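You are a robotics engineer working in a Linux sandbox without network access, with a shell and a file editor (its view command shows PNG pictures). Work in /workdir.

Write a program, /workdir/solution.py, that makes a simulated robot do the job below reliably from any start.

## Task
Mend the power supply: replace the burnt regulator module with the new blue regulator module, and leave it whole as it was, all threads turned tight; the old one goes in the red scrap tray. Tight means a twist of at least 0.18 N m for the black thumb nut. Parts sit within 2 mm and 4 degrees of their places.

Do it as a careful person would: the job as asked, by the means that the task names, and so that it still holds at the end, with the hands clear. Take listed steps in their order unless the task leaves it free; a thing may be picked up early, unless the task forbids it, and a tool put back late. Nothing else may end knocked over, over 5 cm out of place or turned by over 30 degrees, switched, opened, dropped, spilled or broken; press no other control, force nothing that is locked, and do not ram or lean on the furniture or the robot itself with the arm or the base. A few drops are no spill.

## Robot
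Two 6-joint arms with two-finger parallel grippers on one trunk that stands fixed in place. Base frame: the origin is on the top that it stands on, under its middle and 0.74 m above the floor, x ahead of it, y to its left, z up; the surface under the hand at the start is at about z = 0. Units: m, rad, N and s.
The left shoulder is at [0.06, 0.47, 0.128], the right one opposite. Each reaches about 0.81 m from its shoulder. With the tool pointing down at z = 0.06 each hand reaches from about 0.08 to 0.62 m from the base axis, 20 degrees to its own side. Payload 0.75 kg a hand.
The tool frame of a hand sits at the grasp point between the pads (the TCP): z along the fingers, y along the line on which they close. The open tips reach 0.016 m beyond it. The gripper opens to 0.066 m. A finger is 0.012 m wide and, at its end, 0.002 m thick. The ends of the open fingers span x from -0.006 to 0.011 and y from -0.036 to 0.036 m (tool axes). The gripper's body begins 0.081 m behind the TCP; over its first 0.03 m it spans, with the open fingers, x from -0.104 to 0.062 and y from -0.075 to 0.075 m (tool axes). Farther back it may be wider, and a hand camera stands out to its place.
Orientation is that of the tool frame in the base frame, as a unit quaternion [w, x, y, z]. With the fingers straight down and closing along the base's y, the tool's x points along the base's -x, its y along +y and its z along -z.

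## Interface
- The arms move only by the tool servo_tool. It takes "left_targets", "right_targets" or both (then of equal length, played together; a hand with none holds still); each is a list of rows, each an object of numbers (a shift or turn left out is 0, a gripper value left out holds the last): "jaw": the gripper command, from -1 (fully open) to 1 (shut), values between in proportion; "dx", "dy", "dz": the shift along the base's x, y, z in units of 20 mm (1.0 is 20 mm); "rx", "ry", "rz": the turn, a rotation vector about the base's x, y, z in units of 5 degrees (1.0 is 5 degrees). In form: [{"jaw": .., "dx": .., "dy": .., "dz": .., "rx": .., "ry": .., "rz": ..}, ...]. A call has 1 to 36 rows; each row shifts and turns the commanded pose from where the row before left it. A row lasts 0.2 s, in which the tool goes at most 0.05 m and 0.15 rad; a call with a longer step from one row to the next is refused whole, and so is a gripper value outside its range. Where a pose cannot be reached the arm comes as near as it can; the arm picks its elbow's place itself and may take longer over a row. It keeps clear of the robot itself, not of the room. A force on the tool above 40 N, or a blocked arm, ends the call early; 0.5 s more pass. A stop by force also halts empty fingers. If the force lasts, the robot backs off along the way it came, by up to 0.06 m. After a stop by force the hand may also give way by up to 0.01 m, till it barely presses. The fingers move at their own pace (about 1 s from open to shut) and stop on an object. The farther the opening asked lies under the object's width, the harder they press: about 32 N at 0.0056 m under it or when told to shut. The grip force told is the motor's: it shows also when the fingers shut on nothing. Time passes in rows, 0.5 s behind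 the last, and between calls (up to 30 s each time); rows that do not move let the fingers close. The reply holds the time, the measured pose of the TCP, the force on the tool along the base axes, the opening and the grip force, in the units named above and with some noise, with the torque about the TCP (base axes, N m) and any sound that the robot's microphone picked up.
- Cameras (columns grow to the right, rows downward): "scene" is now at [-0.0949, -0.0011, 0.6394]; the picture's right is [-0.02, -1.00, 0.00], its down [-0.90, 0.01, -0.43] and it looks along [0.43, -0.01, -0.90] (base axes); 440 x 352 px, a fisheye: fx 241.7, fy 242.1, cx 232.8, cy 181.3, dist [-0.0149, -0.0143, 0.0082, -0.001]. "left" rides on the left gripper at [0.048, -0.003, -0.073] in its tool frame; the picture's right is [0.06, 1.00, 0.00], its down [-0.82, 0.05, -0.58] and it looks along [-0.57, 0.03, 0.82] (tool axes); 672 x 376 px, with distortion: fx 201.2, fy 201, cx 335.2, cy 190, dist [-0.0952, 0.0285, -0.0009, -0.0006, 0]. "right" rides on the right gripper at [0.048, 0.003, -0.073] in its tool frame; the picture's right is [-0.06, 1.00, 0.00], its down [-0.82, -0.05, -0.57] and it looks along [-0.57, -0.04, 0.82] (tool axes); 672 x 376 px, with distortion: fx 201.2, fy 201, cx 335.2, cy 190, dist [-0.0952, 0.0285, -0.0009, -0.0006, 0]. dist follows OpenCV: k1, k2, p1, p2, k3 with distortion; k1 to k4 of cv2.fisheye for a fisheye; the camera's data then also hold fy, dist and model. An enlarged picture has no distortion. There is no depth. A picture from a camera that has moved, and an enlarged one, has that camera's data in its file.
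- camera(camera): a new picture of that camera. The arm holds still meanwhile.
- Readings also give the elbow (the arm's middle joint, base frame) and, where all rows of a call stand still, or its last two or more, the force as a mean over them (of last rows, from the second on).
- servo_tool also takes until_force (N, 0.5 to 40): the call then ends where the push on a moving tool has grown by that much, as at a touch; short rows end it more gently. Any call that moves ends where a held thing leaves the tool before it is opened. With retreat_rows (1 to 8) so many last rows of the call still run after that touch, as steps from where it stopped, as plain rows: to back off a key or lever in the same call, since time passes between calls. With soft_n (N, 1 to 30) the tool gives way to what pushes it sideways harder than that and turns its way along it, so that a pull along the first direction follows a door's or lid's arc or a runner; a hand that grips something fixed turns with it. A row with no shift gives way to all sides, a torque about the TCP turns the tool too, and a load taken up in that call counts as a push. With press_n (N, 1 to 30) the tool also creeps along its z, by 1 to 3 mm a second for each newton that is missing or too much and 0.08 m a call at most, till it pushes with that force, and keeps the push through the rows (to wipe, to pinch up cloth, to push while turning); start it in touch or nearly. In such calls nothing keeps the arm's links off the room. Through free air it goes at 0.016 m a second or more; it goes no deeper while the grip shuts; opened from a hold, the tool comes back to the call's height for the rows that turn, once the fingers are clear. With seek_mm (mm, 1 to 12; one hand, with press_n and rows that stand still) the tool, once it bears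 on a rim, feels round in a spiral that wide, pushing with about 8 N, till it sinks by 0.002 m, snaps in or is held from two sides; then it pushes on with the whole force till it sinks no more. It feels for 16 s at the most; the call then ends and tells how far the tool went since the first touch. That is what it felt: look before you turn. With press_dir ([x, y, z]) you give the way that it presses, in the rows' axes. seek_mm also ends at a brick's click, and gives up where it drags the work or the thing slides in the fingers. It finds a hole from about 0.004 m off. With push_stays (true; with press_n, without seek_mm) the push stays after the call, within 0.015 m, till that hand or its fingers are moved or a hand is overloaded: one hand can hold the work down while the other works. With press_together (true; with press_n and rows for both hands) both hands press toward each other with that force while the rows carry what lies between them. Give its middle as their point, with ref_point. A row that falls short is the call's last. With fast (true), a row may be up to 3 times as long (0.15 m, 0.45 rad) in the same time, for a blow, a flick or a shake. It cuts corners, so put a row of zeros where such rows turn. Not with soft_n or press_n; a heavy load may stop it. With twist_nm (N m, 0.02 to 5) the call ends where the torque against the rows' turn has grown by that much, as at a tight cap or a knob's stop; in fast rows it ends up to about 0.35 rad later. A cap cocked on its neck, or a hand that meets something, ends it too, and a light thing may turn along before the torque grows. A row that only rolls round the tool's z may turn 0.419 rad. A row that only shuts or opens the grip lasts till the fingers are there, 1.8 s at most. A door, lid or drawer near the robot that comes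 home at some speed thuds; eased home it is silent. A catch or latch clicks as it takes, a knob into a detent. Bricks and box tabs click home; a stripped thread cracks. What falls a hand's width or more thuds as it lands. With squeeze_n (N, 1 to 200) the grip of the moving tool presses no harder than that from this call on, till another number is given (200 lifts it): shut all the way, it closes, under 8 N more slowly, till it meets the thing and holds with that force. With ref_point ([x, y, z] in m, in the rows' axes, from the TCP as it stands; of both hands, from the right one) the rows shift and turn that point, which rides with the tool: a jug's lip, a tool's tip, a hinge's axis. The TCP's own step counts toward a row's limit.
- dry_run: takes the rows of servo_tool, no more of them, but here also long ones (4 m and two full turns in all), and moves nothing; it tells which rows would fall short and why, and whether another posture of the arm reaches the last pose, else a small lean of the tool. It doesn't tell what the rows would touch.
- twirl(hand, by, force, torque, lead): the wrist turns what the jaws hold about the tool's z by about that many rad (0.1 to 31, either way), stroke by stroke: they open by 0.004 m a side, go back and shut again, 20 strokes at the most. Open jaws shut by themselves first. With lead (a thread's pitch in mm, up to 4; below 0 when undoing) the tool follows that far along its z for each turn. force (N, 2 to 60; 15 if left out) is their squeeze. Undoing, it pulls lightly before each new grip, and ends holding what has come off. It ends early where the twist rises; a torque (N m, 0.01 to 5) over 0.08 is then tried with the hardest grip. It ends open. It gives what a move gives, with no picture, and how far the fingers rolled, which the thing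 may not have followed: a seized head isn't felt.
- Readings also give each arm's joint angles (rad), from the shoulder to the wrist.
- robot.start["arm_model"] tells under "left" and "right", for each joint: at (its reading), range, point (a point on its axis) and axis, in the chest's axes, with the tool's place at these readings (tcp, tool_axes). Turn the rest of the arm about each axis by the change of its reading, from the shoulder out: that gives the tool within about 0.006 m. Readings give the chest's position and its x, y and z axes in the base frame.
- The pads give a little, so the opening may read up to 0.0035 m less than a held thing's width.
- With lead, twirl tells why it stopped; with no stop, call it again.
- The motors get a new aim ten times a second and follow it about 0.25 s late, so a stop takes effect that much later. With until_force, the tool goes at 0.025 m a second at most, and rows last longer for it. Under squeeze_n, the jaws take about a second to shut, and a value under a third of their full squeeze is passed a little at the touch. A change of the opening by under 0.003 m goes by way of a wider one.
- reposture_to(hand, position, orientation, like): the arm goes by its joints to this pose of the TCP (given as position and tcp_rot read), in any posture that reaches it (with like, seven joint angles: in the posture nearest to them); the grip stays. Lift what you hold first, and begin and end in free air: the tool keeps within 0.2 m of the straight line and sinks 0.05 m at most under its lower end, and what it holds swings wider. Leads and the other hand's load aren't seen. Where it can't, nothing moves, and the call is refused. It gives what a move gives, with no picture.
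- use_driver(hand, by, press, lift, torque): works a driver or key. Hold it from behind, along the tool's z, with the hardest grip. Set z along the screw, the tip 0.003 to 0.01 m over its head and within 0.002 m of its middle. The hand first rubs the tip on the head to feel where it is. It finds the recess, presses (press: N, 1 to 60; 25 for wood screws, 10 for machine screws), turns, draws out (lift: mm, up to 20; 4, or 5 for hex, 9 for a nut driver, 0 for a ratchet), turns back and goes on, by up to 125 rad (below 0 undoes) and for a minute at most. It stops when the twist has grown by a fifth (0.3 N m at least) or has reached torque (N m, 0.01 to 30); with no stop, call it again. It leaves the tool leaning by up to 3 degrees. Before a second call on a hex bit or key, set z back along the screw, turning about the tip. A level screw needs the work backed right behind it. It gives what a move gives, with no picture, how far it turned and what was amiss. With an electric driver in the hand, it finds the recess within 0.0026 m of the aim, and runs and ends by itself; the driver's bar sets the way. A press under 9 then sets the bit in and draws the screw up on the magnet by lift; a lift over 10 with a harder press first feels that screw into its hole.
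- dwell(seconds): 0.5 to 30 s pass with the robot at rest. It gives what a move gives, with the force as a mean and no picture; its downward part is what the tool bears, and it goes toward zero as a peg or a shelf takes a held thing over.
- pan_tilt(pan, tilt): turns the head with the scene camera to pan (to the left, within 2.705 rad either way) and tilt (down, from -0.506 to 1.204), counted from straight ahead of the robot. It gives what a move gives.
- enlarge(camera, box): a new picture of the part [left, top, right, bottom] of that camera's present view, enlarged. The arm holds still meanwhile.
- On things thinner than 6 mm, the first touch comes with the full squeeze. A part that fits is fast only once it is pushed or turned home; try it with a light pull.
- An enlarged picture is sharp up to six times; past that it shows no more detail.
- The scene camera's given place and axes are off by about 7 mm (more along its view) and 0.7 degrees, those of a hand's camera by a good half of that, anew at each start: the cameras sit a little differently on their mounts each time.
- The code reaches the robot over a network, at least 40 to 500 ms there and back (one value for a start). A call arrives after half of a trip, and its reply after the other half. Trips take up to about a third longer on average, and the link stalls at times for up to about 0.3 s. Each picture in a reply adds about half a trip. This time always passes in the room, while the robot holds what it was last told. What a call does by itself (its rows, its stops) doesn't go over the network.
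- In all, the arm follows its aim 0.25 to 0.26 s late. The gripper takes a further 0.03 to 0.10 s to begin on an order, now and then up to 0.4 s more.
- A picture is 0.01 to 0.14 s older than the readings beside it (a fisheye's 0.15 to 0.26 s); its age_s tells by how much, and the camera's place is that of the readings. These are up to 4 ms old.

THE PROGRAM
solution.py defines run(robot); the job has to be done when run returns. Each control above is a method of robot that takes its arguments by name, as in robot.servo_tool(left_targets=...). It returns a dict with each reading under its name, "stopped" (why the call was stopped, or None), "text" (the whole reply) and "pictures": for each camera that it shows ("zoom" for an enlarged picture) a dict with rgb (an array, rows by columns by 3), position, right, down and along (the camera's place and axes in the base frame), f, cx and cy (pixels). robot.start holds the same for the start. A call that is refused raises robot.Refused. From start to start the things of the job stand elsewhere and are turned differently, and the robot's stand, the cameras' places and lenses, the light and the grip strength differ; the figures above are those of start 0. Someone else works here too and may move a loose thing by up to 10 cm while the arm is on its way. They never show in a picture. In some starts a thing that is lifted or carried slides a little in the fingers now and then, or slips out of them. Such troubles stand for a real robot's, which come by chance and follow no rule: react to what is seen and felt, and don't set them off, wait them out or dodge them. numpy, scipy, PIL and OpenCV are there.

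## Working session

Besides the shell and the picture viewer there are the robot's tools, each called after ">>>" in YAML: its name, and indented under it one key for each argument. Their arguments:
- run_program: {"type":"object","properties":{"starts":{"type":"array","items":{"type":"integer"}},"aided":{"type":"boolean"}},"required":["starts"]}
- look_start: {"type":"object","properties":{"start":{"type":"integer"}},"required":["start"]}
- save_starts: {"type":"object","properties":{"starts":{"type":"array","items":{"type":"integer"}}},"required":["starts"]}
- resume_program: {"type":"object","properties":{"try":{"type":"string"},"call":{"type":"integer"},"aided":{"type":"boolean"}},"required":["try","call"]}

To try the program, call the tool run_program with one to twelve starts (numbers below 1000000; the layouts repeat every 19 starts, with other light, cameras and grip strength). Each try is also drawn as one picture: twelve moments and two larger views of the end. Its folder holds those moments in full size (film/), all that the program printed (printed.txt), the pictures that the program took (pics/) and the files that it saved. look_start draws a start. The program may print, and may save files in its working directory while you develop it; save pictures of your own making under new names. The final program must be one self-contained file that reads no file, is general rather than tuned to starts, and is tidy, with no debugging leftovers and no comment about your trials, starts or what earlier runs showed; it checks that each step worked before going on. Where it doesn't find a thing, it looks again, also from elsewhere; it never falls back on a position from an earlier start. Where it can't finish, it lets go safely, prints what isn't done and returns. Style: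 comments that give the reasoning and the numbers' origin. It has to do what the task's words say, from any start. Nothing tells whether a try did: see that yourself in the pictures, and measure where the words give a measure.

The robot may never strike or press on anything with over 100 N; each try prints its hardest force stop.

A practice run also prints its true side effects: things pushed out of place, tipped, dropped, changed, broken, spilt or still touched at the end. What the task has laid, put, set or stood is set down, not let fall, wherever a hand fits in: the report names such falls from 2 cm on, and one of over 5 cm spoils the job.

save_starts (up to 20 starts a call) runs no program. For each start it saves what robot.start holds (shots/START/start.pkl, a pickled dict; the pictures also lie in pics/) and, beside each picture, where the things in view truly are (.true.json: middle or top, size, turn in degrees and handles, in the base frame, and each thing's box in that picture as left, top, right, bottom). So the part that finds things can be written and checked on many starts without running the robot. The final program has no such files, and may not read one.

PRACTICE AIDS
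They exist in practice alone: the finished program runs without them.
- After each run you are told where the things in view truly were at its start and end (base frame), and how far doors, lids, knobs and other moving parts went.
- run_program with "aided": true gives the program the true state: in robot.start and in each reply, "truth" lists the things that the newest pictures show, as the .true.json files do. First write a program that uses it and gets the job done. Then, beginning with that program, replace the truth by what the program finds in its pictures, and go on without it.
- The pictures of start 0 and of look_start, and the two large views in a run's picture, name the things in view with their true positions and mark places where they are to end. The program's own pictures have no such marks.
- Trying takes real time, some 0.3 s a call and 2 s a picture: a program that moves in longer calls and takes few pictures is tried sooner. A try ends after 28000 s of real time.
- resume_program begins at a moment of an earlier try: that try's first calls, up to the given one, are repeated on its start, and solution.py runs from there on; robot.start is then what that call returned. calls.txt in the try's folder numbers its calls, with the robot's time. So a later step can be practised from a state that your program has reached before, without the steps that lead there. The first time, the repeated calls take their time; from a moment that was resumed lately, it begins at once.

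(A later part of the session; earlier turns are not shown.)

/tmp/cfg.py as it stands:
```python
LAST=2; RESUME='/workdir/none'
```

```bash
cd /workdir && wc -l src/*.py solution.py && cat mk.sh build.sh
```

```text
   126 src/a_geometry.py
   271 src/b_vision.py
   129 src/c_parts.py
   272 src/d_arm.py
    19 src/e1.py
    23 src/e2.py
    11 src/e3.py
   101 src/e_bench.py
   355 src/f_hand.py
   318 src/g_job.py
    81 src/x_base.py
    52 src/x_cal.py
    29 src/x_dbg.py
    23 src/x_e10.py
    18 src/x_e11.py
     9 src/x_e12.py
    17 src/x_e13.py
    39 src/x_e4.py
    18 src/x_e5.py
    29 src/x_e6.py
    23 src/x_e7.py
    36 src/x_e8.py
    53 src/x_e9.py
    75 src/x_fit.py
    54 src/x_run.py
    14 src/x_view.py
  1656 solution.py
  3851 total
#!/bin/bash
# mk.sh LAST [resume state file] [extra files]: debug build
cd /workdir; L=$1; R=$2; shift; shift
echo "LAST=$L; RESUME='/workdir/$R'" > /tmp/cfg.py
./build.sh src/x_dbg.py src/x_run.py /tmp/cfg.py "$@"
#!/bin/bash
cd /workdir; cat src/[a-w]_*.py "$@" > solution.py; python3 -c "import ast;ast.parse(open('solution.py').read())"
```

```bash
cd /workdir && cat src/a_geometry.py src/b_vision.py
```

```text
import itertools

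import cv2
import numpy as np
from scipy.optimize import least_squares
from scipy.spatial.transform import Rotation

MM = 1e-3
DEG = np.pi / 180


class Trouble(Exception):
    """A step that could not be done or confirmed."""


# ---------------------------------------------------------------- geometry

def turn(vector):
    return cv2.Rodrigues(np.asarray(vector, float))[0]


def turn_vector(frame):
    return Rotation.from_matrix(frame[:3, :3]).as_rotvec()


def frame(position=(0, 0, 0), axes=np.eye(3)):
    result = np.eye(4)
    result[:3, :3], result[:3, 3] = axes, position
    return result


def shift(x=0.0, y=0.0, z=0.0):
    return frame((x, y, z))


def spin(x=0.0, y=0.0, z=0.0):
    return frame(axes=turn((x, y, z)))


def nudge(six):
    return frame(six[:3], turn(six[3:]))


def inverse(pose):
    return frame(-pose[:3, :3].T @ pose[:3, 3], pose[:3, :3].T)


def place(pose, points):
    return np.asarray(points, float) @ pose[:3, :3].T + pose[:3, 3]


def gap(start, end):
    """Shift and turn from one pose to another, in the base's axes."""
    return np.r_[end[:3, 3] - start[:3, 3], turn_vector(end[:3, :3] @ start[:3, :3].T)]


def between(start, end, part):
    step = gap(start, end) * part
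    return frame(start[:3, 3] + step[:3], turn(step[3:]) @ start[:3, :3])


def heading(pose):
    return np.arctan2(pose[1, 0], pose[0, 0])


def standing(x, y, yaw, z=0.0):
    return shift(x, y, z) @ spin(z=yaw)


def square(columns):
    """The rotation nearest to three axes that were rounded."""
    u, _, v = np.linalg.svd(np.array(columns, float).T)
    return u @ v


def unit(vector):
    return vector / (np.linalg.norm(vector, axis=-1, keepdims=True) + 1e-12)


def norm(vector):
    return np.linalg.norm(vector, axis=-1)


DOWN = spin(y=np.pi)  # fingers straight down, closing along y


class Chain:
    """The six moving joints of an arm, from robot.start["arm_model"]."""

    MOVING = [0, 1, 3, 4, 5, 6]

    def __init__(self, model, chest):
        self.at = np.array(model["at"])[self.MOVING]
        self.low, self.high = np.array(model["range"])[self.MOVING].T
        self.points = place(chest, np.array(model["point"])[self.MOVING])
        self.axes = unit(np.array(model["axis"])[self.MOVING] @ chest[:3, :3].T)
        self.tool = chest @ frame(model["tcp"], square(model["tool_axes"]))

    def links(self, joints):
        """The tool's pose and every joint's point and axis."""
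        axes, offset, points, ways = np.eye(3), np.zeros(3), [], []
        for point, axis, angle in zip(self.points, self.axes, joints - self.at):
            points.append(axes @ point + offset)
            ways.append(axes @ axis)
            axes = axes @ turn(axis * angle)
            offset = points[-1] - axes @ point
        return frame(offset, axes) @ self.tool, np.array(points), np.array(ways)

    def pose(self, joints):
        return self.links(joints)[0]

    def jacobian(self, joints):
        pose, points, ways = self.links(joints)
        return pose, np.vstack([np.cross(ways, pose[:3, 3] - points).T, ways.T])

    def solve(self, goal, joints):
        """Joint angles for a pose, by Newton steps from a posture; None if there are none."""
        for _ in range(30):
            pose, jacobian = self.jacobian(joints)
            error = gap(pose, goal)
            if np.abs(error).max() < 1e-6:
                return joints
            step = np.linalg.solve(jacobian.T @ jacobian + 1e-7 * np.eye(6), jacobian.T @ error)
            joints = joints + step * min(1.0, 0.5 / np.abs(step).max())
        return None


# ---------------------------------------------------------------- pictures

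def camera_pose(picture):
    return frame(picture["position"], square([picture[k] for k in ("right", "down", "along")]))


def tone(rgb):
    """Log colours: a step in them does not depend on how bright the light is."""
    return np.log(np.asarray(rgb, np.float32) + 12)


def tint(rgb):
    """Log colours as brightness, blueness and greenness."""
    return tone(rgb) @ np.array([[1 / 3, -1, -0.5], [1 / 3, 0, 1], [1 / 3, 1, -0.5]], np.float32)


class View:
    """An enlarged (so undistorted) picture and the pose of its camera."""

    def __init__(self, picture, pose, tool=None, joints=None, opening=None):
        self.rgb, self.f = picture["rgb"], picture["f"]
        self.centre = np.array([picture["cx"], picture["cy"]])
        self.pose, self.tool, self.joints, self.opening = pose, tool, joints, opening
        self.eye = pose[:3, 3]

    def project(self, points):
        local = (np.asarray(points) - self.eye) @ self.pose[:3, :3]
        return self.f * local[..., :2] / np.maximum(local[..., 2:], 1e-3) + self.centre

    def shows(self, pixels):
        return ((pixels > 3) & (pixels < np.array(self.rgb.shape[1::-1]) - 4)).all(-1)

    def rays(self, pixels):
        return unit(np.insert((pixels - self.centre) / self.f, 2, 1, -1) @ self.pose[:3, :3].T)

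    def beside_mat(self):
        """The picture's tints less the mat's, whatever the light and the camera; NaN on the fingers."""
        image, hidden = tint(cv2.GaussianBlur(self.rgb, (0, 0), 0.7)), finger_mask(self)
        bluish = (image[..., 1] > 0.13) & (image[..., 1] < 0.5) & (image[..., 0] > 3.8) & ~hidden
        image -= np.median(image[bluish], 0) if bluish.mean() > 0.02 else tint(TABLE)
        image[hidden] = np.nan
        return image

    def flatten(self, plane, half, cell, image=None):
        """The picture as it lies on the x-y plane of a frame: columns along x, rows along y."""
        x, y = np.meshgrid(*(np.arange(-round(h / cell), round(h / cell) + 1) * cell for h in half))
        pixels = self.project(place(plane, np.dstack([x, y, 0 * x]))).astype(np.float32)
        image = self.rgb if image is None else image
        blur = 0.4 * cell * self.f / norm(plane[:3, 3] - self.eye)
        if blur > 0.5:
            image = cv2.GaussianBlur(image, (0, 0), blur)
        return cv2.remap(image, pixels[..., 0], pixels[..., 1], cv2.INTER_LINEAR)


# A model of a thing's edges is an array with a row for each sample: its point, the edge's
# direction, the direction to the inner side, and the step in log colour towards that side
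# (zeros: any step).
DARKER, LIGHTER, ANY = (-1, -1, -1), (1, 1, 1), (0, 0, 0)


def edge(start, end, inward, step=ANY, spacing=2 * MM):
    start, end = np.array(start, float), np.array(end, float)
    length = norm(end - start)
    count = max(1, round(length / spacing))
    trim = min(0.6 * MM / length, 0.2)  # corners are blurred
    parts = trim + (1 - 2 * trim) * (np.arange(count) + 0.5) / count
    rest = np.tile([*unit(end - start), *inward, *step], (count, 1))
    return np.c_[start + parts[:, None] * (end - start), rest]


def outline(corners, step=ANY, spacing=2 * MM):
    corners = np.array(corners, float)
    middle = corners.mean(0)
    return np.vstack([edge(a, b, unit(middle - (a + b) / 2), step, spacing)
                      for a, b in zip(corners, np.roll(corners, -1, 0))])


def rectangle(x0, x1, y0, y1, z):
    return np.array([[x0, y0, z], [x1, y0, z], [x1, y1, z], [x0, y1, z]])


def ring(centre, radius, step=ANY, count=24):
    angles = np.arange(count) * 2 * np.pi / count
    out = np.c_[np.cos(angles), np.sin(angles), 0 * angles]
    return np.c_[centre + radius * out, np.cross([0, 0, 1], out), -out, np.tile(step, (count, 1))]


def moved(pose, edges):
    axes = pose[:3, :3].T
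    return np.c_[place(pose, edges[:, :3]), edges[:, 3:6] @ axes, edges[:, 6:9] @ axes, edges[:, 9:]]


TABLE = (92, 112, 128)  # the mat's colour; the other colours are given as they look beside it


def prism(polygon, low, high, colour, axis=2):
    """A convex part: a polygon drawn out along an axis (all in mm)."""
    return [np.insert(np.array(polygon, float), axis, level, 1) * MM for level in (low, high)] + [colour]


def box(x0, x1, y0, y1, z0, z1, colour):
    return prism([(x0, y0), (x1, y0), (x1, y1), (x0, y1)], z0, z1, colour)


def rod(a, b, radius, low, high, colour, sides=16, axis=2):
    angles = np.arange(sides) * 2 * np.pi / sides
    return prism(np.c_[a + radius * np.sin(angles), b + radius * np.cos(angles)], low, high, colour, axis)


class Solid:
    """A thing's shape and colours, as convex parts that rays can be cast at."""

    def __init__(self, *parts, spacing=2.3 * MM):
        planes, colours, samples, self.firsts = [], [], [], []
        for bottom, top, colour in parts:
            middle = (bottom.mean(0) + top.mean(0)) / 2
            sides = list(zip(bottom, np.roll(bottom, -1, 0), top, np.roll(top, -1, 0)))
            self.firsts.append(len(planes))
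            for a, b, c, *_ in [bottom, top] + sides:
                normal = unit(np.cross(b - a, c - a) * 1e6)
                normal *= np.sign(normal @ (a - middle))
                planes.append([*normal, normal @ a])
                colours.append(colour)
            for a, b, c, d in sides:
                samples += [edge(*ends, (0, 0, 0), spacing=spacing)[:, :6] for ends in ((a, b), (c, d), (a, c))
                            if norm(ends[0] - ends[1]) > 0.5 * MM]
        self.parts, self.planes, self.colours = parts, np.array(planes, np.float32), np.array(colours, float)
        self.owners = np.searchsorted(self.firsts, np.arange(len(planes)), "right") - 1
        self.samples = np.vstack(samples)
        self.corners = np.vstack([np.vstack(part[:2]) for part in parts])
        self.middle = (self.corners.min(0) + self.corners.max(0)) / 2

    def cast(self, pose, eye, rays):
        """How far each ray (base frame) goes till it hits, and the colour there, lit from above."""
        normals = self.planes[:, :3]
        slope = (rays @ pose[:3, :3]).astype(np.float32) @ normals.T + np.float32(1e-12)
        reach = (self.planes[:, 3] - normals @ place(inverse(pose), eye).astype(np.float32)) / slope
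        entering = np.where(slope < 0, reach, -np.inf)
        near = np.maximum.reduceat(entering, self.firsts, 1)
        far = np.minimum.reduceat(np.where(slope > 0, reach, np.inf), self.firsts, 1)
        depths = np.where((near < far) & (near > 0), near, np.inf)
        depth = depths.min(1)
        face = ((entering == depth[:, None]) & (self.owners == depths.argmin(1)[:, None])).argmax(1)
        light = 0.55 + 0.45 * np.maximum(normals[face] @ pose[2, :3], -0.5)
        return depth, np.where(np.isfinite(depth)[:, None], self.colours[face] * light[:, None], TABLE)

    def edges(self, view, pose, others=()):
        """The edges that show as a step of colour; others are (solid, pose) pairs near by."""
        points, along = place(pose, self.samples[:, :3]), self.samples[:, 3:] @ pose[:3, :3].T
        keep = np.flatnonzero(view.shows(view.project(points)) & ~behind_fingers(view, points))
        sight = points[keep] - view.eye
        distance, across = norm(sight), unit(np.cross(sight, along[keep]))
        step = across * np.maximum(0.2 * MM, 1.5 * distance / view.f)[:, None]
        rays = unit(np.r_[sight + step, sight - step])
        depth, colour = draw_on(view.eye, rays, [(self, pose), *others])
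        change = np.subtract(*np.split(tone(colour), 2))
        shown = np.abs(np.minimum(*np.split(depth, 2)) - distance) < MM + 4 * norm(step)
        shown &= (norm(change) > 0.3) & (norm(np.cross(unit(sight), along[keep])) > 0.3)
        return np.c_[self.samples[keep], across @ pose[:3, :3], change][shown]


def draw_on(eye, rays, solids):
    """The depth and colour that rays meet among some (solid, pose) pairs."""
    depths, colours = map(np.array, zip(*(solid.cast(pose, eye, rays) for solid, pose in solids)))
    return depths.min(0), colours[depths.argmin(0), np.arange(len(rays))]


def find_steps(view, image, edges, reach):
    """Colour steps across each sample (given in the base frame), within reach pixels of it."""
    pixels = view.project(edges[:, :3])
    along = unit(view.project(edges[:, :3] + 1e-4 * edges[:, 3:6]) - pixels)
    across = np.c_[-along[:, 1], along[:, 0]]
    inward = view.project(edges[:, :3] + 1e-4 * edges[:, 6:9]) - pixels
    across *= np.where((inward * across).sum(1) < 0, -1, 1)[:, None]
    stride = max(1.0, reach / 10)
    count = int(np.ceil(reach / stride)) + 2
    offsets = np.arange(-count, count + 1) * stride
    profile = 0
    for side in (-1.5, 0, 1.5):
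        grid = pixels[:, None] + offsets[:, None] * across[:, None] + side * stride * along[:, None]
        grid = grid.astype(np.float32)
        profile += cv2.remap(image, grid[..., 0], grid[..., 1], cv2.INTER_LINEAR,
                             borderMode=cv2.BORDER_REPLICATE) / 3
    slope = profile[:, 2:] - profile[:, :-2]
    wanted = edges[:, 9:]
    score = np.where(wanted.any(1)[:, None], np.einsum("nkc,nc->nk", slope, unit(wanted)), norm(slope))
    before, at, after = score[:, :-2], score[:, 1:-1], score[:, 2:]
    peak = (at >= before) & (at > after) & (at > 0.04) & view.shows(pixels)[:, None]
    where = offsets[2:-2] + stride * 0.5 * (before - after) / np.minimum(before - 2 * at + after, -1e-6)
    return pixels, across, np.where(peak, where, 0), np.where(peak, np.minimum(at / 0.25, 1), 0)


class Fit:
    """A thing's pose, found by drawing its model's edges onto the colour steps in pictures.

    model(view, pose) gives the edges that should show. The search narrows through the given
    reaches (m); leeway (m and rad, along the given axes) ties the pose softly to the guess.
    """

    def __init__(self, views, guess, model, reaches, leeway=(0.02,) * 3 + (0.2,) * 3, axes=np.eye(3)):
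        turned = np.kron(np.eye(2), axes.T @ guess[:3, :3])
        pose, tie = guess, turned.T @ np.diag(1 / np.square(leeway)) @ turned
        for reach in reaches:
            found = []
            for view in views:
                edges = model(view, pose)
                if len(edges):
                    span = max(2.5, reach * view.f / norm(place(pose, edges[:, :3].mean(0)) - view.eye))
                    image = cv2.GaussianBlur(tone(view.rgb), (0, 0), max(0.7, span / 10))
                    found.append((view, edges, span, *find_steps(view, image, moved(pose, edges), span)))
            for narrowing in (1.5, 2.5, 4, 5):
                self.stiffness, pull = np.zeros((6, 6)), np.zeros(6)
                self.matched = self.expected = 0
                for view, edges, span, pixels, across, where, strength in found:
                    width = max(0.6, span / narrowing)
                    local = (place(pose, edges[:, :3]) - view.eye) @ view.pose[:3, :3]
                    now = view.f * local[:, :2] / local[:, 2:] + view.centre
                    misses = where - ((now - pixels) * across).sum(1)[:, None]
                    weights = strength / (1 + (misses / width) ** 2) ** 2
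                    best = np.arange(len(edges)), weights.argmax(1)
                    miss, weight = misses[best], weights[best]
                    slope = view.f / local[:, 2:] * np.c_[across, -(across * local[:, :2]).sum(1) / local[:, 2]]
                    slope = slope @ view.pose[:3, :3].T @ pose[:3, :3]
                    slope = np.c_[slope, np.cross(edges[:, :3], slope)] / width
                    self.stiffness += slope.T @ (slope * weight[:, None])
                    pull += slope.T @ (weight * miss) / width
                    self.matched += int(((np.abs(miss) < 1.6 * width) & (weight > 0.1)).sum())
                    self.expected += int(view.shows(pixels).sum())
                back = inverse(pose) @ guess
                pull += tie @ np.r_[back[:3, 3], turn_vector(back)]
                pose = pose @ nudge(np.linalg.solve(self.stiffness + tie, pull))
        self.pose, self.views = pose, views
        self.share = self.matched / max(self.expected, 1)


def finger_edges(opening):
    """The outline of both fingertips in the tool frame, as measured in the hand's pictures."""
    edges = []
    for side in (-1, 1):
        near, far, far_back, outer, outer_back = (
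            (x * MM, side * (opening / 2 + y * MM), z * MM) for x, y, z in
            ((8.4, 0, 16.4), (-1.4, -0.13, 16.1), (-8.9, 1.96, -5), (8.3, 1.5, 16.85), (12.7, 11.15, -5)))
        edges += [edge(near, far, (0, side, 0), DARKER, 0.8 * MM),
                  edge(far, far_back, (0, side, 0), DARKER, 1.5 * MM),
                  edge(near, outer, (0, 0, -1), DARKER, 0.5 * MM),
                  edge(outer, outer_back, (0, 0, -1), DARKER, 1.5 * MM)]
    return np.vstack(edges)


def finger_corners(opening, side):
    """Corners of a hull round one finger (mm), from its tip back to the gripper's body."""
    corners = [(x, y, 17) for x in (-2, 9) for y in (-0.3, 2)]
    corners += [(x, y, z) for z, xs, ys in ((-5, (-9.5, 13.5), (1, 12)), (-45, (-22, 22), (4, 32)))
                for x in xs for y in ys]
    return (np.array(corners) * MM + (0, opening / 2, 0)) * (1, side, 1)


def finger_mask(view):
    """The pixels that a finger hides, or nearly hides, from a hand's camera."""
    mask = np.zeros(view.rgb.shape[:2], np.uint8)
    for side in (-1, 1) if view.tool is not None else ():
        corners = view.project(place(view.tool, finger_corners(view.opening, side)))
        cv2.fillConvexPoly(mask, cv2.convexHull(np.clip(corners, -9000, 9000).astype(np.int32)), 1)
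    return cv2.dilate(mask, np.ones((9, 9), np.uint8)) > 0


def behind_fingers(view, points):
    mask = finger_mask(view)
    column, row = np.clip(view.project(points), 0, np.array(mask.shape[::-1]) - 1).astype(int).T
    return mask[row, column]
```

```bash
cd /workdir && cat src/c_parts.py src/d_arm.py
```

```text
# ---------------------------------------------------------------- the parts
# All sizes (mm) and colours were measured in the hand camera's pictures.

BLACK, WHITE, STEEL, BRASS = (43, 42, 42), (175, 178, 178), (143, 147, 149), (190, 150, 65)
BEIGE, RED, GREEN, BLUE = (195, 195, 180), (150, 55, 55), (50, 105, 75), (25, 70, 130)

# The supply's frame lies on the table under its middle, x along its length, towards the socket.
COVER_TOP = 73 * MM
STUDS = (shift(58 * MM), shift(-58 * MM))
STUD_TOP = 84 * MM
SEAT = shift(27 * MM, 0, 18 * MM)  # a module's frame when it is plugged in
SOCKET_TOP = 25 * MM
CHASSIS = Solid(
    box(-78, 78, -53, 53, 0, 6, STEEL), box(-74, 74, -49, 49, 6, 12.5, (150, 118, 76)),
    box(-46.3, 0.2, -1.4, 43.3, 12.5, 53.8, (81, 83, 83)), box(-46.5, 0.4, 12.3, 29.6, 50, 54, WHITE),
    box(-33, -11, -6.2, -1.4, 19, 44, (150, 120, 40)), box(-5.6, 5.6, -39.6, -28.4, 12.5, 20, BLACK),
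    rod(-26, -29, 12.3, 12.5, 49.7, (45, 55, 95)), rod(-26, -29, 9.6, 49, 49.9, WHITE),
    box(2, 46, -5, 5, 12.5, 25, WHITE), box(10, 44, 7, 14, 12.5, 33, (75, 115, 175)),
    *[rod(x, 0, 5.7, 12.5, 70, BRASS, 6) for x in (-58, 58)],
    *[rod(x, 0, 3, 70, 83.5, STEEL, 10) for x in (-58, 58)])
COVER = Solid(box(-78, 78, -53, 53, 8, 73, BEIGE), box(-22, 22, -7, 7, 73, 97, BLACK))
VENT_CENTRES = [(8 * MM * i, y) for i in range(-6, 7) for y in (-32 * MM, 32 * MM)]
VENTS = np.vstack([outline(rectangle(x - 2 * MM, x + 2 * MM, y - 10 * MM, y + 10 * MM, COVER_TOP), DARKER, 4 * MM)
                   for x, y in VENT_CENTRES])
NUT_HEIGHT = 12 * MM
NUT = Solid(rod(0, 0, 12.3, 0, 12, BLACK, 24), rod(0, 0, 3.3, 11, 12.05, (12, 12, 12), 16), spacing=1.1 * MM)
TRAY = Solid(box(-45, 45, -37, 37, 0, 4, (120, 40, 40)), box(-50, -45, -42, 42, 0, 28, RED),
             box(45, 50, -42, 42, 0, 28, RED), box(-45, 45, -42, -37, 0, 28, RED), box(-45, 45, 37, 42, 0, 28, RED))


def module_solid(board, capacitor, sink):
    """A regulator module: z up from the end of its tab, x across it, y towards the heat sink."""
    return Solid(box(-15, 9, -0.8, 0.8, 0, 8, (150, 130, 70)), box(-19, 19, -0.8, 0.8, 8, 46, board),
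                 box(-15, 15, -5.1, -0.8, 28, 44, (50, 48, 48)), box(-17, 17, 0.8, 3.3, 15, 46, sink),
                 *[rod(x, 19, 4, -5.1, -0.8, capacitor, 12, axis=1) for x in (-10, 0, 10)],
                 *[box(x - 0.7, x + 0.7, 3.3, 15.3, 15, 46, sink) for x in np.linspace(-16.2, 16.2, 7)],
                 spacing=1.5 * MM)


NEW_MODULE = module_solid(GREEN, (200, 160, 55), BLUE)
OLD_MODULE = module_solid((58, 54, 42), BLACK, BLACK)
# Which way is down when a module lies still. On its side it leans on the board's edge and a fin.
FACE_UP, FACE_DOWN, ON_SIDE, ON_OTHER_SIDE, ON_HEAD = (0, 1, 0), (0, -1, 0), (14.5, 2.1, 0), (-14.5, 2.1, 0), (0, 0, 1)
MODULE_DOWNS = (FACE_UP, FACE_DOWN, ON_SIDE, ON_OTHER_SIDE, ON_HEAD)
UPRIGHT = (0, 0, -1)
STRESS = np.float32([1, 1, 2])  # greenness varies about half as much as the other tints do


class Thing:
    """A part of the job, the ways it can lie, and where it was last known to be."""

    def __init__(self, name, solid, downs=(UPRIGHT,), symmetry=1):
        self.name, self.solid, self.symmetry = name, solid, symmetry
        self.rests = [self.resting(down) for down in downs]
        self.radius = norm(solid.corners - solid.middle).max()
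        self.pose = None
        self.mount = None  # its pose on the chassis, while it is part of the supply

    def resting(self, down):
        """The thing's pose when it lies over the origin with a direction of its own pointing down."""
        pose = frame(axes=Rotation.align_vectors([UPRIGHT], [down])[0].as_matrix())
        x, y, _ = place(pose, self.solid.middle)
        return shift(-x, -y, -place(pose, self.solid.corners)[:, 2].min()) @ pose

    def lies(self, down):
        """Whether it lies with a direction of its own pointing down."""
        return self.pose[2, :3] @ unit(np.array(down)) < -np.cos(20 * DEG)

    def likeness(self, view, pose, others):
        """How well its drawing agrees with a picture, from 1 down."""
        pixels = view.project(place(pose, self.solid.corners))
        pixels = np.dstack(np.meshgrid(*np.linspace(pixels.min(0), pixels.max(0), 36).T)).reshape(-1, 2)
        pixels = pixels[view.shows(pixels)]
        seen = view.beside_mat()[tuple(pixels.astype(int).T[::-1])] * STRESS
        drawn = (tint(draw_on(view.eye, view.rays(pixels), [(self.solid, pose), *others])[1]) - tint(TABLE)) * STRESS
        return 2 * np.nansum(seen * drawn) / (np.nansum(seen ** 2 + drawn ** 2) + 1e-9)

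    def guesses(self, view, centre, half, count=3):
        """The likeliest poses within half (m) of a point, by matching drawings with a bird's-eye view."""
        cell, found = self.radius / 14, []
        image = np.nan_to_num(view.beside_mat()) * STRESS
        grid = np.moveaxis(np.indices((35, 35))[::-1] - 17, 0, 2).reshape(-1, 2) * cell + centre[:2]
        for rest in self.rests:
            top = 0.8 * place(rest, self.solid.corners)[:, 2].max()
            flat = view.flatten(shift(*centre[:2], top), (half + 17 * cell,) * 2, cell, image)
            spread = cv2.boxFilter((flat * flat).sum(2), -1, (35, 35), normalize=False)[17:-17, 17:-17]
            rays = unit(np.insert(grid, 2, top, 1) - view.eye)
            for yaw in np.arange(0, 359 / self.symmetry, 12) * DEG:
                pose = standing(*centre[:2], yaw) @ rest
                drawing = tint(self.solid.cast(pose, view.eye, rays)[1]) - tint(TABLE)
                drawing = cv2.GaussianBlur(drawing.reshape(35, 35, 3) * STRESS, (0, 0), 0.6)
                # Like a correlation, but a match in contrast counts too.
                scores = 2 * cv2.matchTemplate(flat, drawing, cv2.TM_CCORR) / (spread + (drawing ** 2).sum())
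                for _ in range(count):
                    _, score, _, at = cv2.minMaxLoc(scores)
                    found.append((score, shift(*(np.array(at) - len(scores) // 2) * cell) @ pose))
                    cv2.circle(scores, at, 12, -1, -1)
        best = []
        for score, pose in sorted(found, key=lambda pair: -pair[0]):
            middle = place(pose, self.solid.middle)
            if len(best) < count and all(norm(middle - place(other, self.solid.middle)) > self.radius for _, other in best):
                best.append((score, pose))
        return best


def cover_edges(view, pose):
    return VENTS[~behind_fingers(view, place(pose, VENTS[:, :3]))]


def find_cover(view, guess):
    """The cover's pose by its two rows of vents, from a guess within 3 cm and 12 degrees."""
    pattern = np.zeros((91, 117), np.float32)
    for x, y in np.round(np.array(VENT_CENTRES) / MM).astype(int):
        pattern[35 + y:56 + y, 56 + x:61 + x] = 1
    best = (-1, None)
    for yaw in np.arange(-12, 13, 3) * DEG:
        plane = guess @ spin(z=yaw) @ shift(z=COVER_TOP)
        grey = tone(view.flatten(plane, (0.1, 0.085), MM)).mean(2)
        dents = cv2.morphologyEx(grey, cv2.MORPH_BLACKHAT, np.ones((1, 9), np.uint8))
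        dents = np.where(dents < 0.7, np.minimum(dents, 0.2), 0).astype(np.float32)
        _, score, _, (x, y) = cv2.minMaxLoc(cv2.matchTemplate(dents, pattern, cv2.TM_CCOEFF_NORMED))
        if score > best[0]:
            best = (score, plane @ shift((x - 42) * MM, (y - 40) * MM, -COVER_TOP))
    fit = Fit([view], best[1], cover_edges, (3 * MM, 2 * MM, MM))
    for _ in range(2):  # the pattern repeats, so try its neighbours too
        fit = max((Fit([view], fit.pose @ shift(k * 8 * MM), cover_edges, (MM, 0.5 * MM)) for k in (0, -1, 1)),
                  key=lambda f: 2 * f.matched - f.expected)
    return fit if fit.share > 0.85 and fit.matched > 120 else None

# ---------------------------------------------------------------- the arm

FULL_OPENING = 66 * MM
# Friction lets each joint rest anywhere in a band round its command: the measured half widths (rad).
BAND = np.array([2, 15, 6, 2, 3, 2]) * 1e-3
SAG = np.array([0, 0.045, 0.03, 0, 0, 0])
STILL = {"dx": 0.0}


class Arm:
    """One arm and its camera. Poses are true ones: the joints' zero errors are allowed for."""

    def __init__(self, robot, side):
        start = robot.start
        self.robot, self.side = robot, side
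        self.chain = Chain(start["arm_model"][side], frame(start["chest position"], square(start["chest axes"])))
        self.lens = start["pictures"][side]
        self.zero = np.zeros(6)
        self.note(start)
        self.told_mount = self.mount = inverse(self.chain.pose(self.reading)) @ camera_pose(self.lens)
        self.bias = np.zeros(6)
        self.forget_command()
        self.sightings = []

    def note(self, reply):
        """Take in a reply. The tool's pose is read more finely than the joints are."""
        self.reply = reply
        w, x, y, z = reply[self.side + "_tcp_rot"]
        pose = frame(reply[self.side + "_position"], Rotation.from_quat([x, y, z, w]).as_matrix())
        coarse = np.array(reply[self.side + "_joint angles"])[Chain.MOVING]
        fine = self.chain.solve(pose, coarse)
        self.reading = coarse if fine is None else fine
        self.opening = reply[self.side + "_gripper_width"]
        self.grip_force = reply[self.side + "_grasp_force"]
        self.force = np.array(reply[self.side + "_wrist_force"])
        self.torque = np.array(reply[self.side + "_wrist_torque"])
        return reply

    @property
    def joints(self):
        return self.reading + self.zero

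    @property
    def pose(self):
        return self.chain.pose(self.joints)

    def posture(self, pose, margin=0.04):
        """Elbow-up joint angles for a pose, or None if it is out of comfortable reach."""
        out = pose[:3, 3] - 0.2 * pose[:3, 2] - self.chain.points[1]
        if norm(out) > 0.598:  # the wrist, 0.2 m behind the TCP, gets 0.606 m from the shoulder
            return None
        waist = np.arctan2(out[1], out[0]) * self.chain.axes[0, 2]
        seed = np.array([waist, 0.2, 1.3, 0, 1.6, 0])
        seed[5] = turn_vector(inverse(self.chain.pose(seed)) @ pose)[2] * self.roll_sign
        joints = self.chain.solve(pose, seed)
        if joints is None:
            return None
        joints[5] = (joints[5] + np.pi) % (2 * np.pi) - np.pi
        reading = joints - self.zero
        inside = ((reading > self.chain.low + margin) & (reading < self.chain.high - margin)).all()
        # Bent farther, the wrist would bring the gripper's bracket or its rail against the forearm.
        bent = 0.3 < joints[4] < (2.1 if abs(joints[5]) < 1.7 else 1.83)
        return joints if inside and bent else None

    # ---- moving

    def rows(self, commands):
        """servo_tool's rows for a series of joint commands."""
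        rows, last = [], self.chain.pose(self.command)
        for self.command in commands:
            pose = self.chain.pose(self.command)
            step = gap(last, pose)
            count = int(max(norm(step[:3]) / 0.048, norm(step[3:]) / 0.145)) + 1
            values = np.r_[step[:3] / 0.02, step[3:] / (5 * DEG)] / count
            rows += [dict(zip(("dx", "dy", "dz", "rx", "ry", "rz"), map(float, values))) for _ in range(count)]
            last = pose
        return rows

    def play(self, rows, **options):
        """Run rows; returns why they were stopped, or None."""
        for first in range(0, len(rows), 36):
            reply = self.note(self.robot.servo_tool(**{self.side + "_targets": rows[first:first + 36]}, **options))
            if reply["stopped"]:
                self.forget_command()
                return reply["stopped"]
        return None

    def forget_command(self):
        """After a stop the command lies about where the arm is."""
        self.command, self.way, self.anchored = self.reading, np.zeros(6), False

    def anchor(self):
        """Rows are steps from the last command; this move on the spot makes that command known."""
        self.command, self.way = self.reading + self.sag(self.joints) + self.bias, np.zeros(6)
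        pose = self.chain.pose(self.command)
        x, y, z, w = Rotation.from_matrix(pose[:3, :3]).as_quat().tolist()
        like = np.insert(self.command, 2, 0).tolist()
        self.note(self.robot.reposture_to(hand=self.side, position=pose[:3, 3].tolist(), orientation=[w, x, y, z], like=like))
        self.anchored = True

    def sag(self, joints):
        """What the commands need to carry the arm's own weight."""
        _, points, ways = self.chain.links(joints)
        return SAG * np.cross(ways, points[4] - points)[:, 2]

    def commands(self, path):
        """Commands that lead each joint by its sag and friction, so that it follows a joint path."""
        commands, turned_at = [], self.joints
        for joints in path:
            moving = np.abs(joints - turned_at) > 2e-3
            self.way = np.where(moving, np.sign(joints - turned_at), self.way)
            turned_at = np.where(moving, joints, turned_at)
            commands.append(joints - self.zero + self.sag(joints) + self.bias + self.way * BAND)
        return commands

    def follow(self, path, free=True, **options):
        """Follow a joint path. In free air, what the arm falls short by is allowed for from then on."""
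        before = self.joints
        stopped = self.play(self.rows(self.commands(path)) + [STILL], **options)
        if free and not stopped:
            self.bias += 0.7 * (path[-1] - self.joints) * ((np.abs(self.joints - before) > 3e-3) | (BAND < 0.01))
        return stopped

    def line(self, goal, stride=0.02, start=None):
        """The joint path of a straight move, in strides of that length (m) for each row."""
        joints = self.joints if start is None else start
        origin = self.chain.pose(joints)
        step = gap(origin, goal)
        count = int(max(norm(step[:3]) / stride, norm(step[3:]) / min(0.12, 8 * stride))) + 1
        path = []
        for k in range(1, count + 1):
            joints = self.chain.solve(between(origin, goal, k / count), joints)
            if joints is None:
                raise Trouble("a pose on the way is out of reach")
            path.append(joints)
        return path

    def swing(self, goal, start=None):
        """The joint path to a posture, straight in the joints and eased at both ends."""
        start = self.joints if start is None else start
        step = gap(self.chain.pose(start), self.chain.pose(goal))
        count = int(1.3 * max(norm(step[:3]) / 0.04, norm(step[3:]) / 0.14, np.abs(goal - start).max() / 0.14)) + 2
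        parts = np.arange(1, count + 1) / count
        parts = 0.5 * parts + 0.25 * (1 - np.cos(np.pi * parts))
        return [start + part * (goal - start) for part in parts]

    def move(self, goal, stride=0.02, **options):
        return self.follow(self.line(goal, stride), **options)

    def trim(self, goal, way=(0, 0, -1), within=0.3 * MM, tries=14):
        """Nudge the tool sideways onto the line through a pose near by. Returns what is left (m).

        The shoulder, whose friction is by far the greatest, stays where it is. Its command
        twitches inside its band, for the robot ignores steps under 1.5 mm.
        """
        way = unit(np.array(way, float))
        weights = np.zeros((6, 6))
        weights[:3, :3], weights[3:, 3:] = np.eye(3) - 0.85 * np.outer(way, way), 0.04 * np.eye(3)
        for attempt in range(tries + 1):
            pose, jacobian = self.chain.jacobian(self.joints)
            error = gap(pose, goal)
            error[:3] -= way * (error[:3] @ way)
            if attempt == tries or norm(error[:3]) < within * (1 + attempt / tries) and norm(error[3:]) < 0.7 * DEG:
                return norm(error[:3])
            step = np.insert(np.linalg.lstsq(weights @ np.delete(jacobian, 1, 1), weights @ error)[0], 1, 0)
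            turning = np.where(np.abs(step) > 7e-4, np.sign(step), self.way)
            command = self.command + 0.6 * step + 0.5 * (turning - self.way) * BAND
            self.bias += 0.3 * step
            self.way = turning
            twitch = np.array([0, -0.009 * (self.way[1] or 1), 0, 0, 0, 0])
            if self.play(self.rows([command + twitch, command]) + [STILL]):
                raise Trouble("the hand was stopped")

    def relax(self):
        """Rows that put the shoulder's command in the middle of its band, so that it does not creep."""
        rows = self.rows([self.command - self.way * BAND * (0, 1, 0, 0, 0, 0)])
        self.way = self.way * (1, 0, 1, 1, 1, 1)
        return rows

    def roll_rows(self, angle, stride=0.4):
        """Rows that turn the last joint alone, by an angle about the tool's z."""
        pose = self.chain.pose(self.command)
        count = int(abs(angle) / stride) + 1
        step = pose[:3, 2] * angle / count / (5 * DEG)
        self.command = self.command + np.r_[np.zeros(5), angle * self.roll_sign]
        self.way = np.r_[self.way[:5], np.sign(angle * self.roll_sign)]
        return [dict(zip(("rx", "ry", "rz"), map(float, step))) for _ in range(count)]

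    @property
    def roll_sign(self):
        return np.sign(self.chain.axes[5] @ self.chain.tool[:3, 2])

    def jaws(self, opening, **options):
        self.play([{"jaw": float(np.clip(1 - 2 * opening / FULL_OPENING, -1, 1))}], **options)
        return self.opening

    # ---- seeing

    def look(self, points=None, margin=0.01):
        """An enlarged picture that takes in some points and a margin (m) round them."""
        lens = self.lens
        size = np.array(lens["rgb"].shape[1::-1])
        low, high = np.zeros(2), size
        if points is not None:
            local = place(inverse(self.pose @ self.mount), points)
            local[:, 2] = np.maximum(local[:, 2], np.maximum(0.5 * norm(local[:, :2]), 0.01))
            matrix = np.array([[lens["f"], 0, lens["cx"]], [0, lens["fy"], lens["cy"]], [0, 0, 1]])
            pixels = cv2.projectPoints(local, np.zeros(3), np.zeros(3), matrix, np.array(lens["dist"], float))[0][:, 0]
            pad = margin * lens["f"] / local[:, 2].mean()
            half = np.maximum(np.ptp(pixels, axis=0) / 2 + pad, size / 12)  # sharp up to six times
            half = np.minimum(half, size / 2)
            middle = np.clip((pixels.min(0) + pixels.max(0)) / 2, half, size - half)
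            low, high = middle - half, middle + half
        picture = self.robot.enlarge(camera=self.side, box=[int(v) for v in (*low, *high)])["pictures"]["zoom"]
        reading = self.chain.solve(camera_pose(picture) @ inverse(self.told_mount), self.reading)
        if reading is not None:
            self.reading = reading
        return View(picture, self.pose @ self.mount, self.pose, self.reading, self.opening)

    # ---- calibrating

    def sight_fingers(self):
        """Find the camera's true place on the hand from the two fingertips."""
        edges = finger_edges(self.opening)
        view = self.look(place(self.pose, edges[:, :3]), 8 * MM)

        def fit_from(guess):
            return Fit([view], guess, lambda *_: edges, np.array([4, 2.5, 1.5, 0.6, 0.3]) * MM,
                       (5 * MM,) * 3 + (0.2 * DEG,) * 3)

        starts = itertools.product((0, -4, 4, -8, 8, -12, 12), (0, -4, 4, -8, 8), (0, -6, 6))
        best = max((fit_from(view.tool @ shift(*np.array(start) * MM)) for start in starts), key=lambda fit: fit.share)
        best = fit_from(best.pose)
        if best.share > 0.85:
            self.sight(best, None)
        return best.share > 0.85

    def sight(self, fit, name):
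        """Keep a fit of a thing that stands on the table (or of the fingers) for calibrate."""
        spread = np.linalg.inv(fit.stiffness + np.eye(6)) + np.diag(np.square([0.15 * MM] * 3 + [0.08 * DEG] * 3))
        view = fit.views[0]
        self.sightings.append((name, view.joints, inverse(view.pose) @ fit.pose,
                               np.linalg.cholesky(np.linalg.inv(spread)).T))

    def calibrate(self):
        """Solve for the joints' zeros and the camera's mount; returns the poses of the things seen."""
        starts = {name: self.chain.pose(joints + self.zero) @ self.mount @ seen
                  for name, joints, seen, _ in self.sightings if name}
        names = list(starts)

        def misses(x):
            mount = self.told_mount @ nudge(x[6:12])
            things = dict(zip(names, x[12:].reshape(-1, 3)))
            # Expected errors, from the robot's description: 2 degrees a joint, 4 mm and 0.4 degrees at the camera.
            result = [x[:6] / (2 * DEG), x[6:9] / (4 * MM), x[9:12] / (0.4 * DEG)]
            for name, joints, seen, weight in self.sightings:
                model = inverse(self.chain.pose(joints + x[:6])) @ standing(*things[name]) if name else np.eye(4)
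                miss = inverse(mount @ seen) @ model
                result.append(weight @ np.r_[miss[:3, 3], turn_vector(miss)])
            return np.concatenate(result)

        error = inverse(self.told_mount) @ self.mount
        x = np.r_[self.zero, error[:3, 3], turn_vector(error),
                  np.ravel([(*starts[n][:2, 3], heading(starts[n])) for n in names])]
        x = least_squares(misses, x, x_scale=0.01, max_nfev=8).x
        solution = least_squares(misses, x, x_scale=0.01, loss="cauchy", f_scale=3, max_nfev=8)
        x = solution.x
        self.zero, self.mount = x[:6], self.told_mount @ nudge(x[6:12])
        self.misfit = solution.fun[12:].reshape(-1, 6)
        return {name: standing(*values) for name, values in zip(names, x[12:].reshape(-1, 3))}
```

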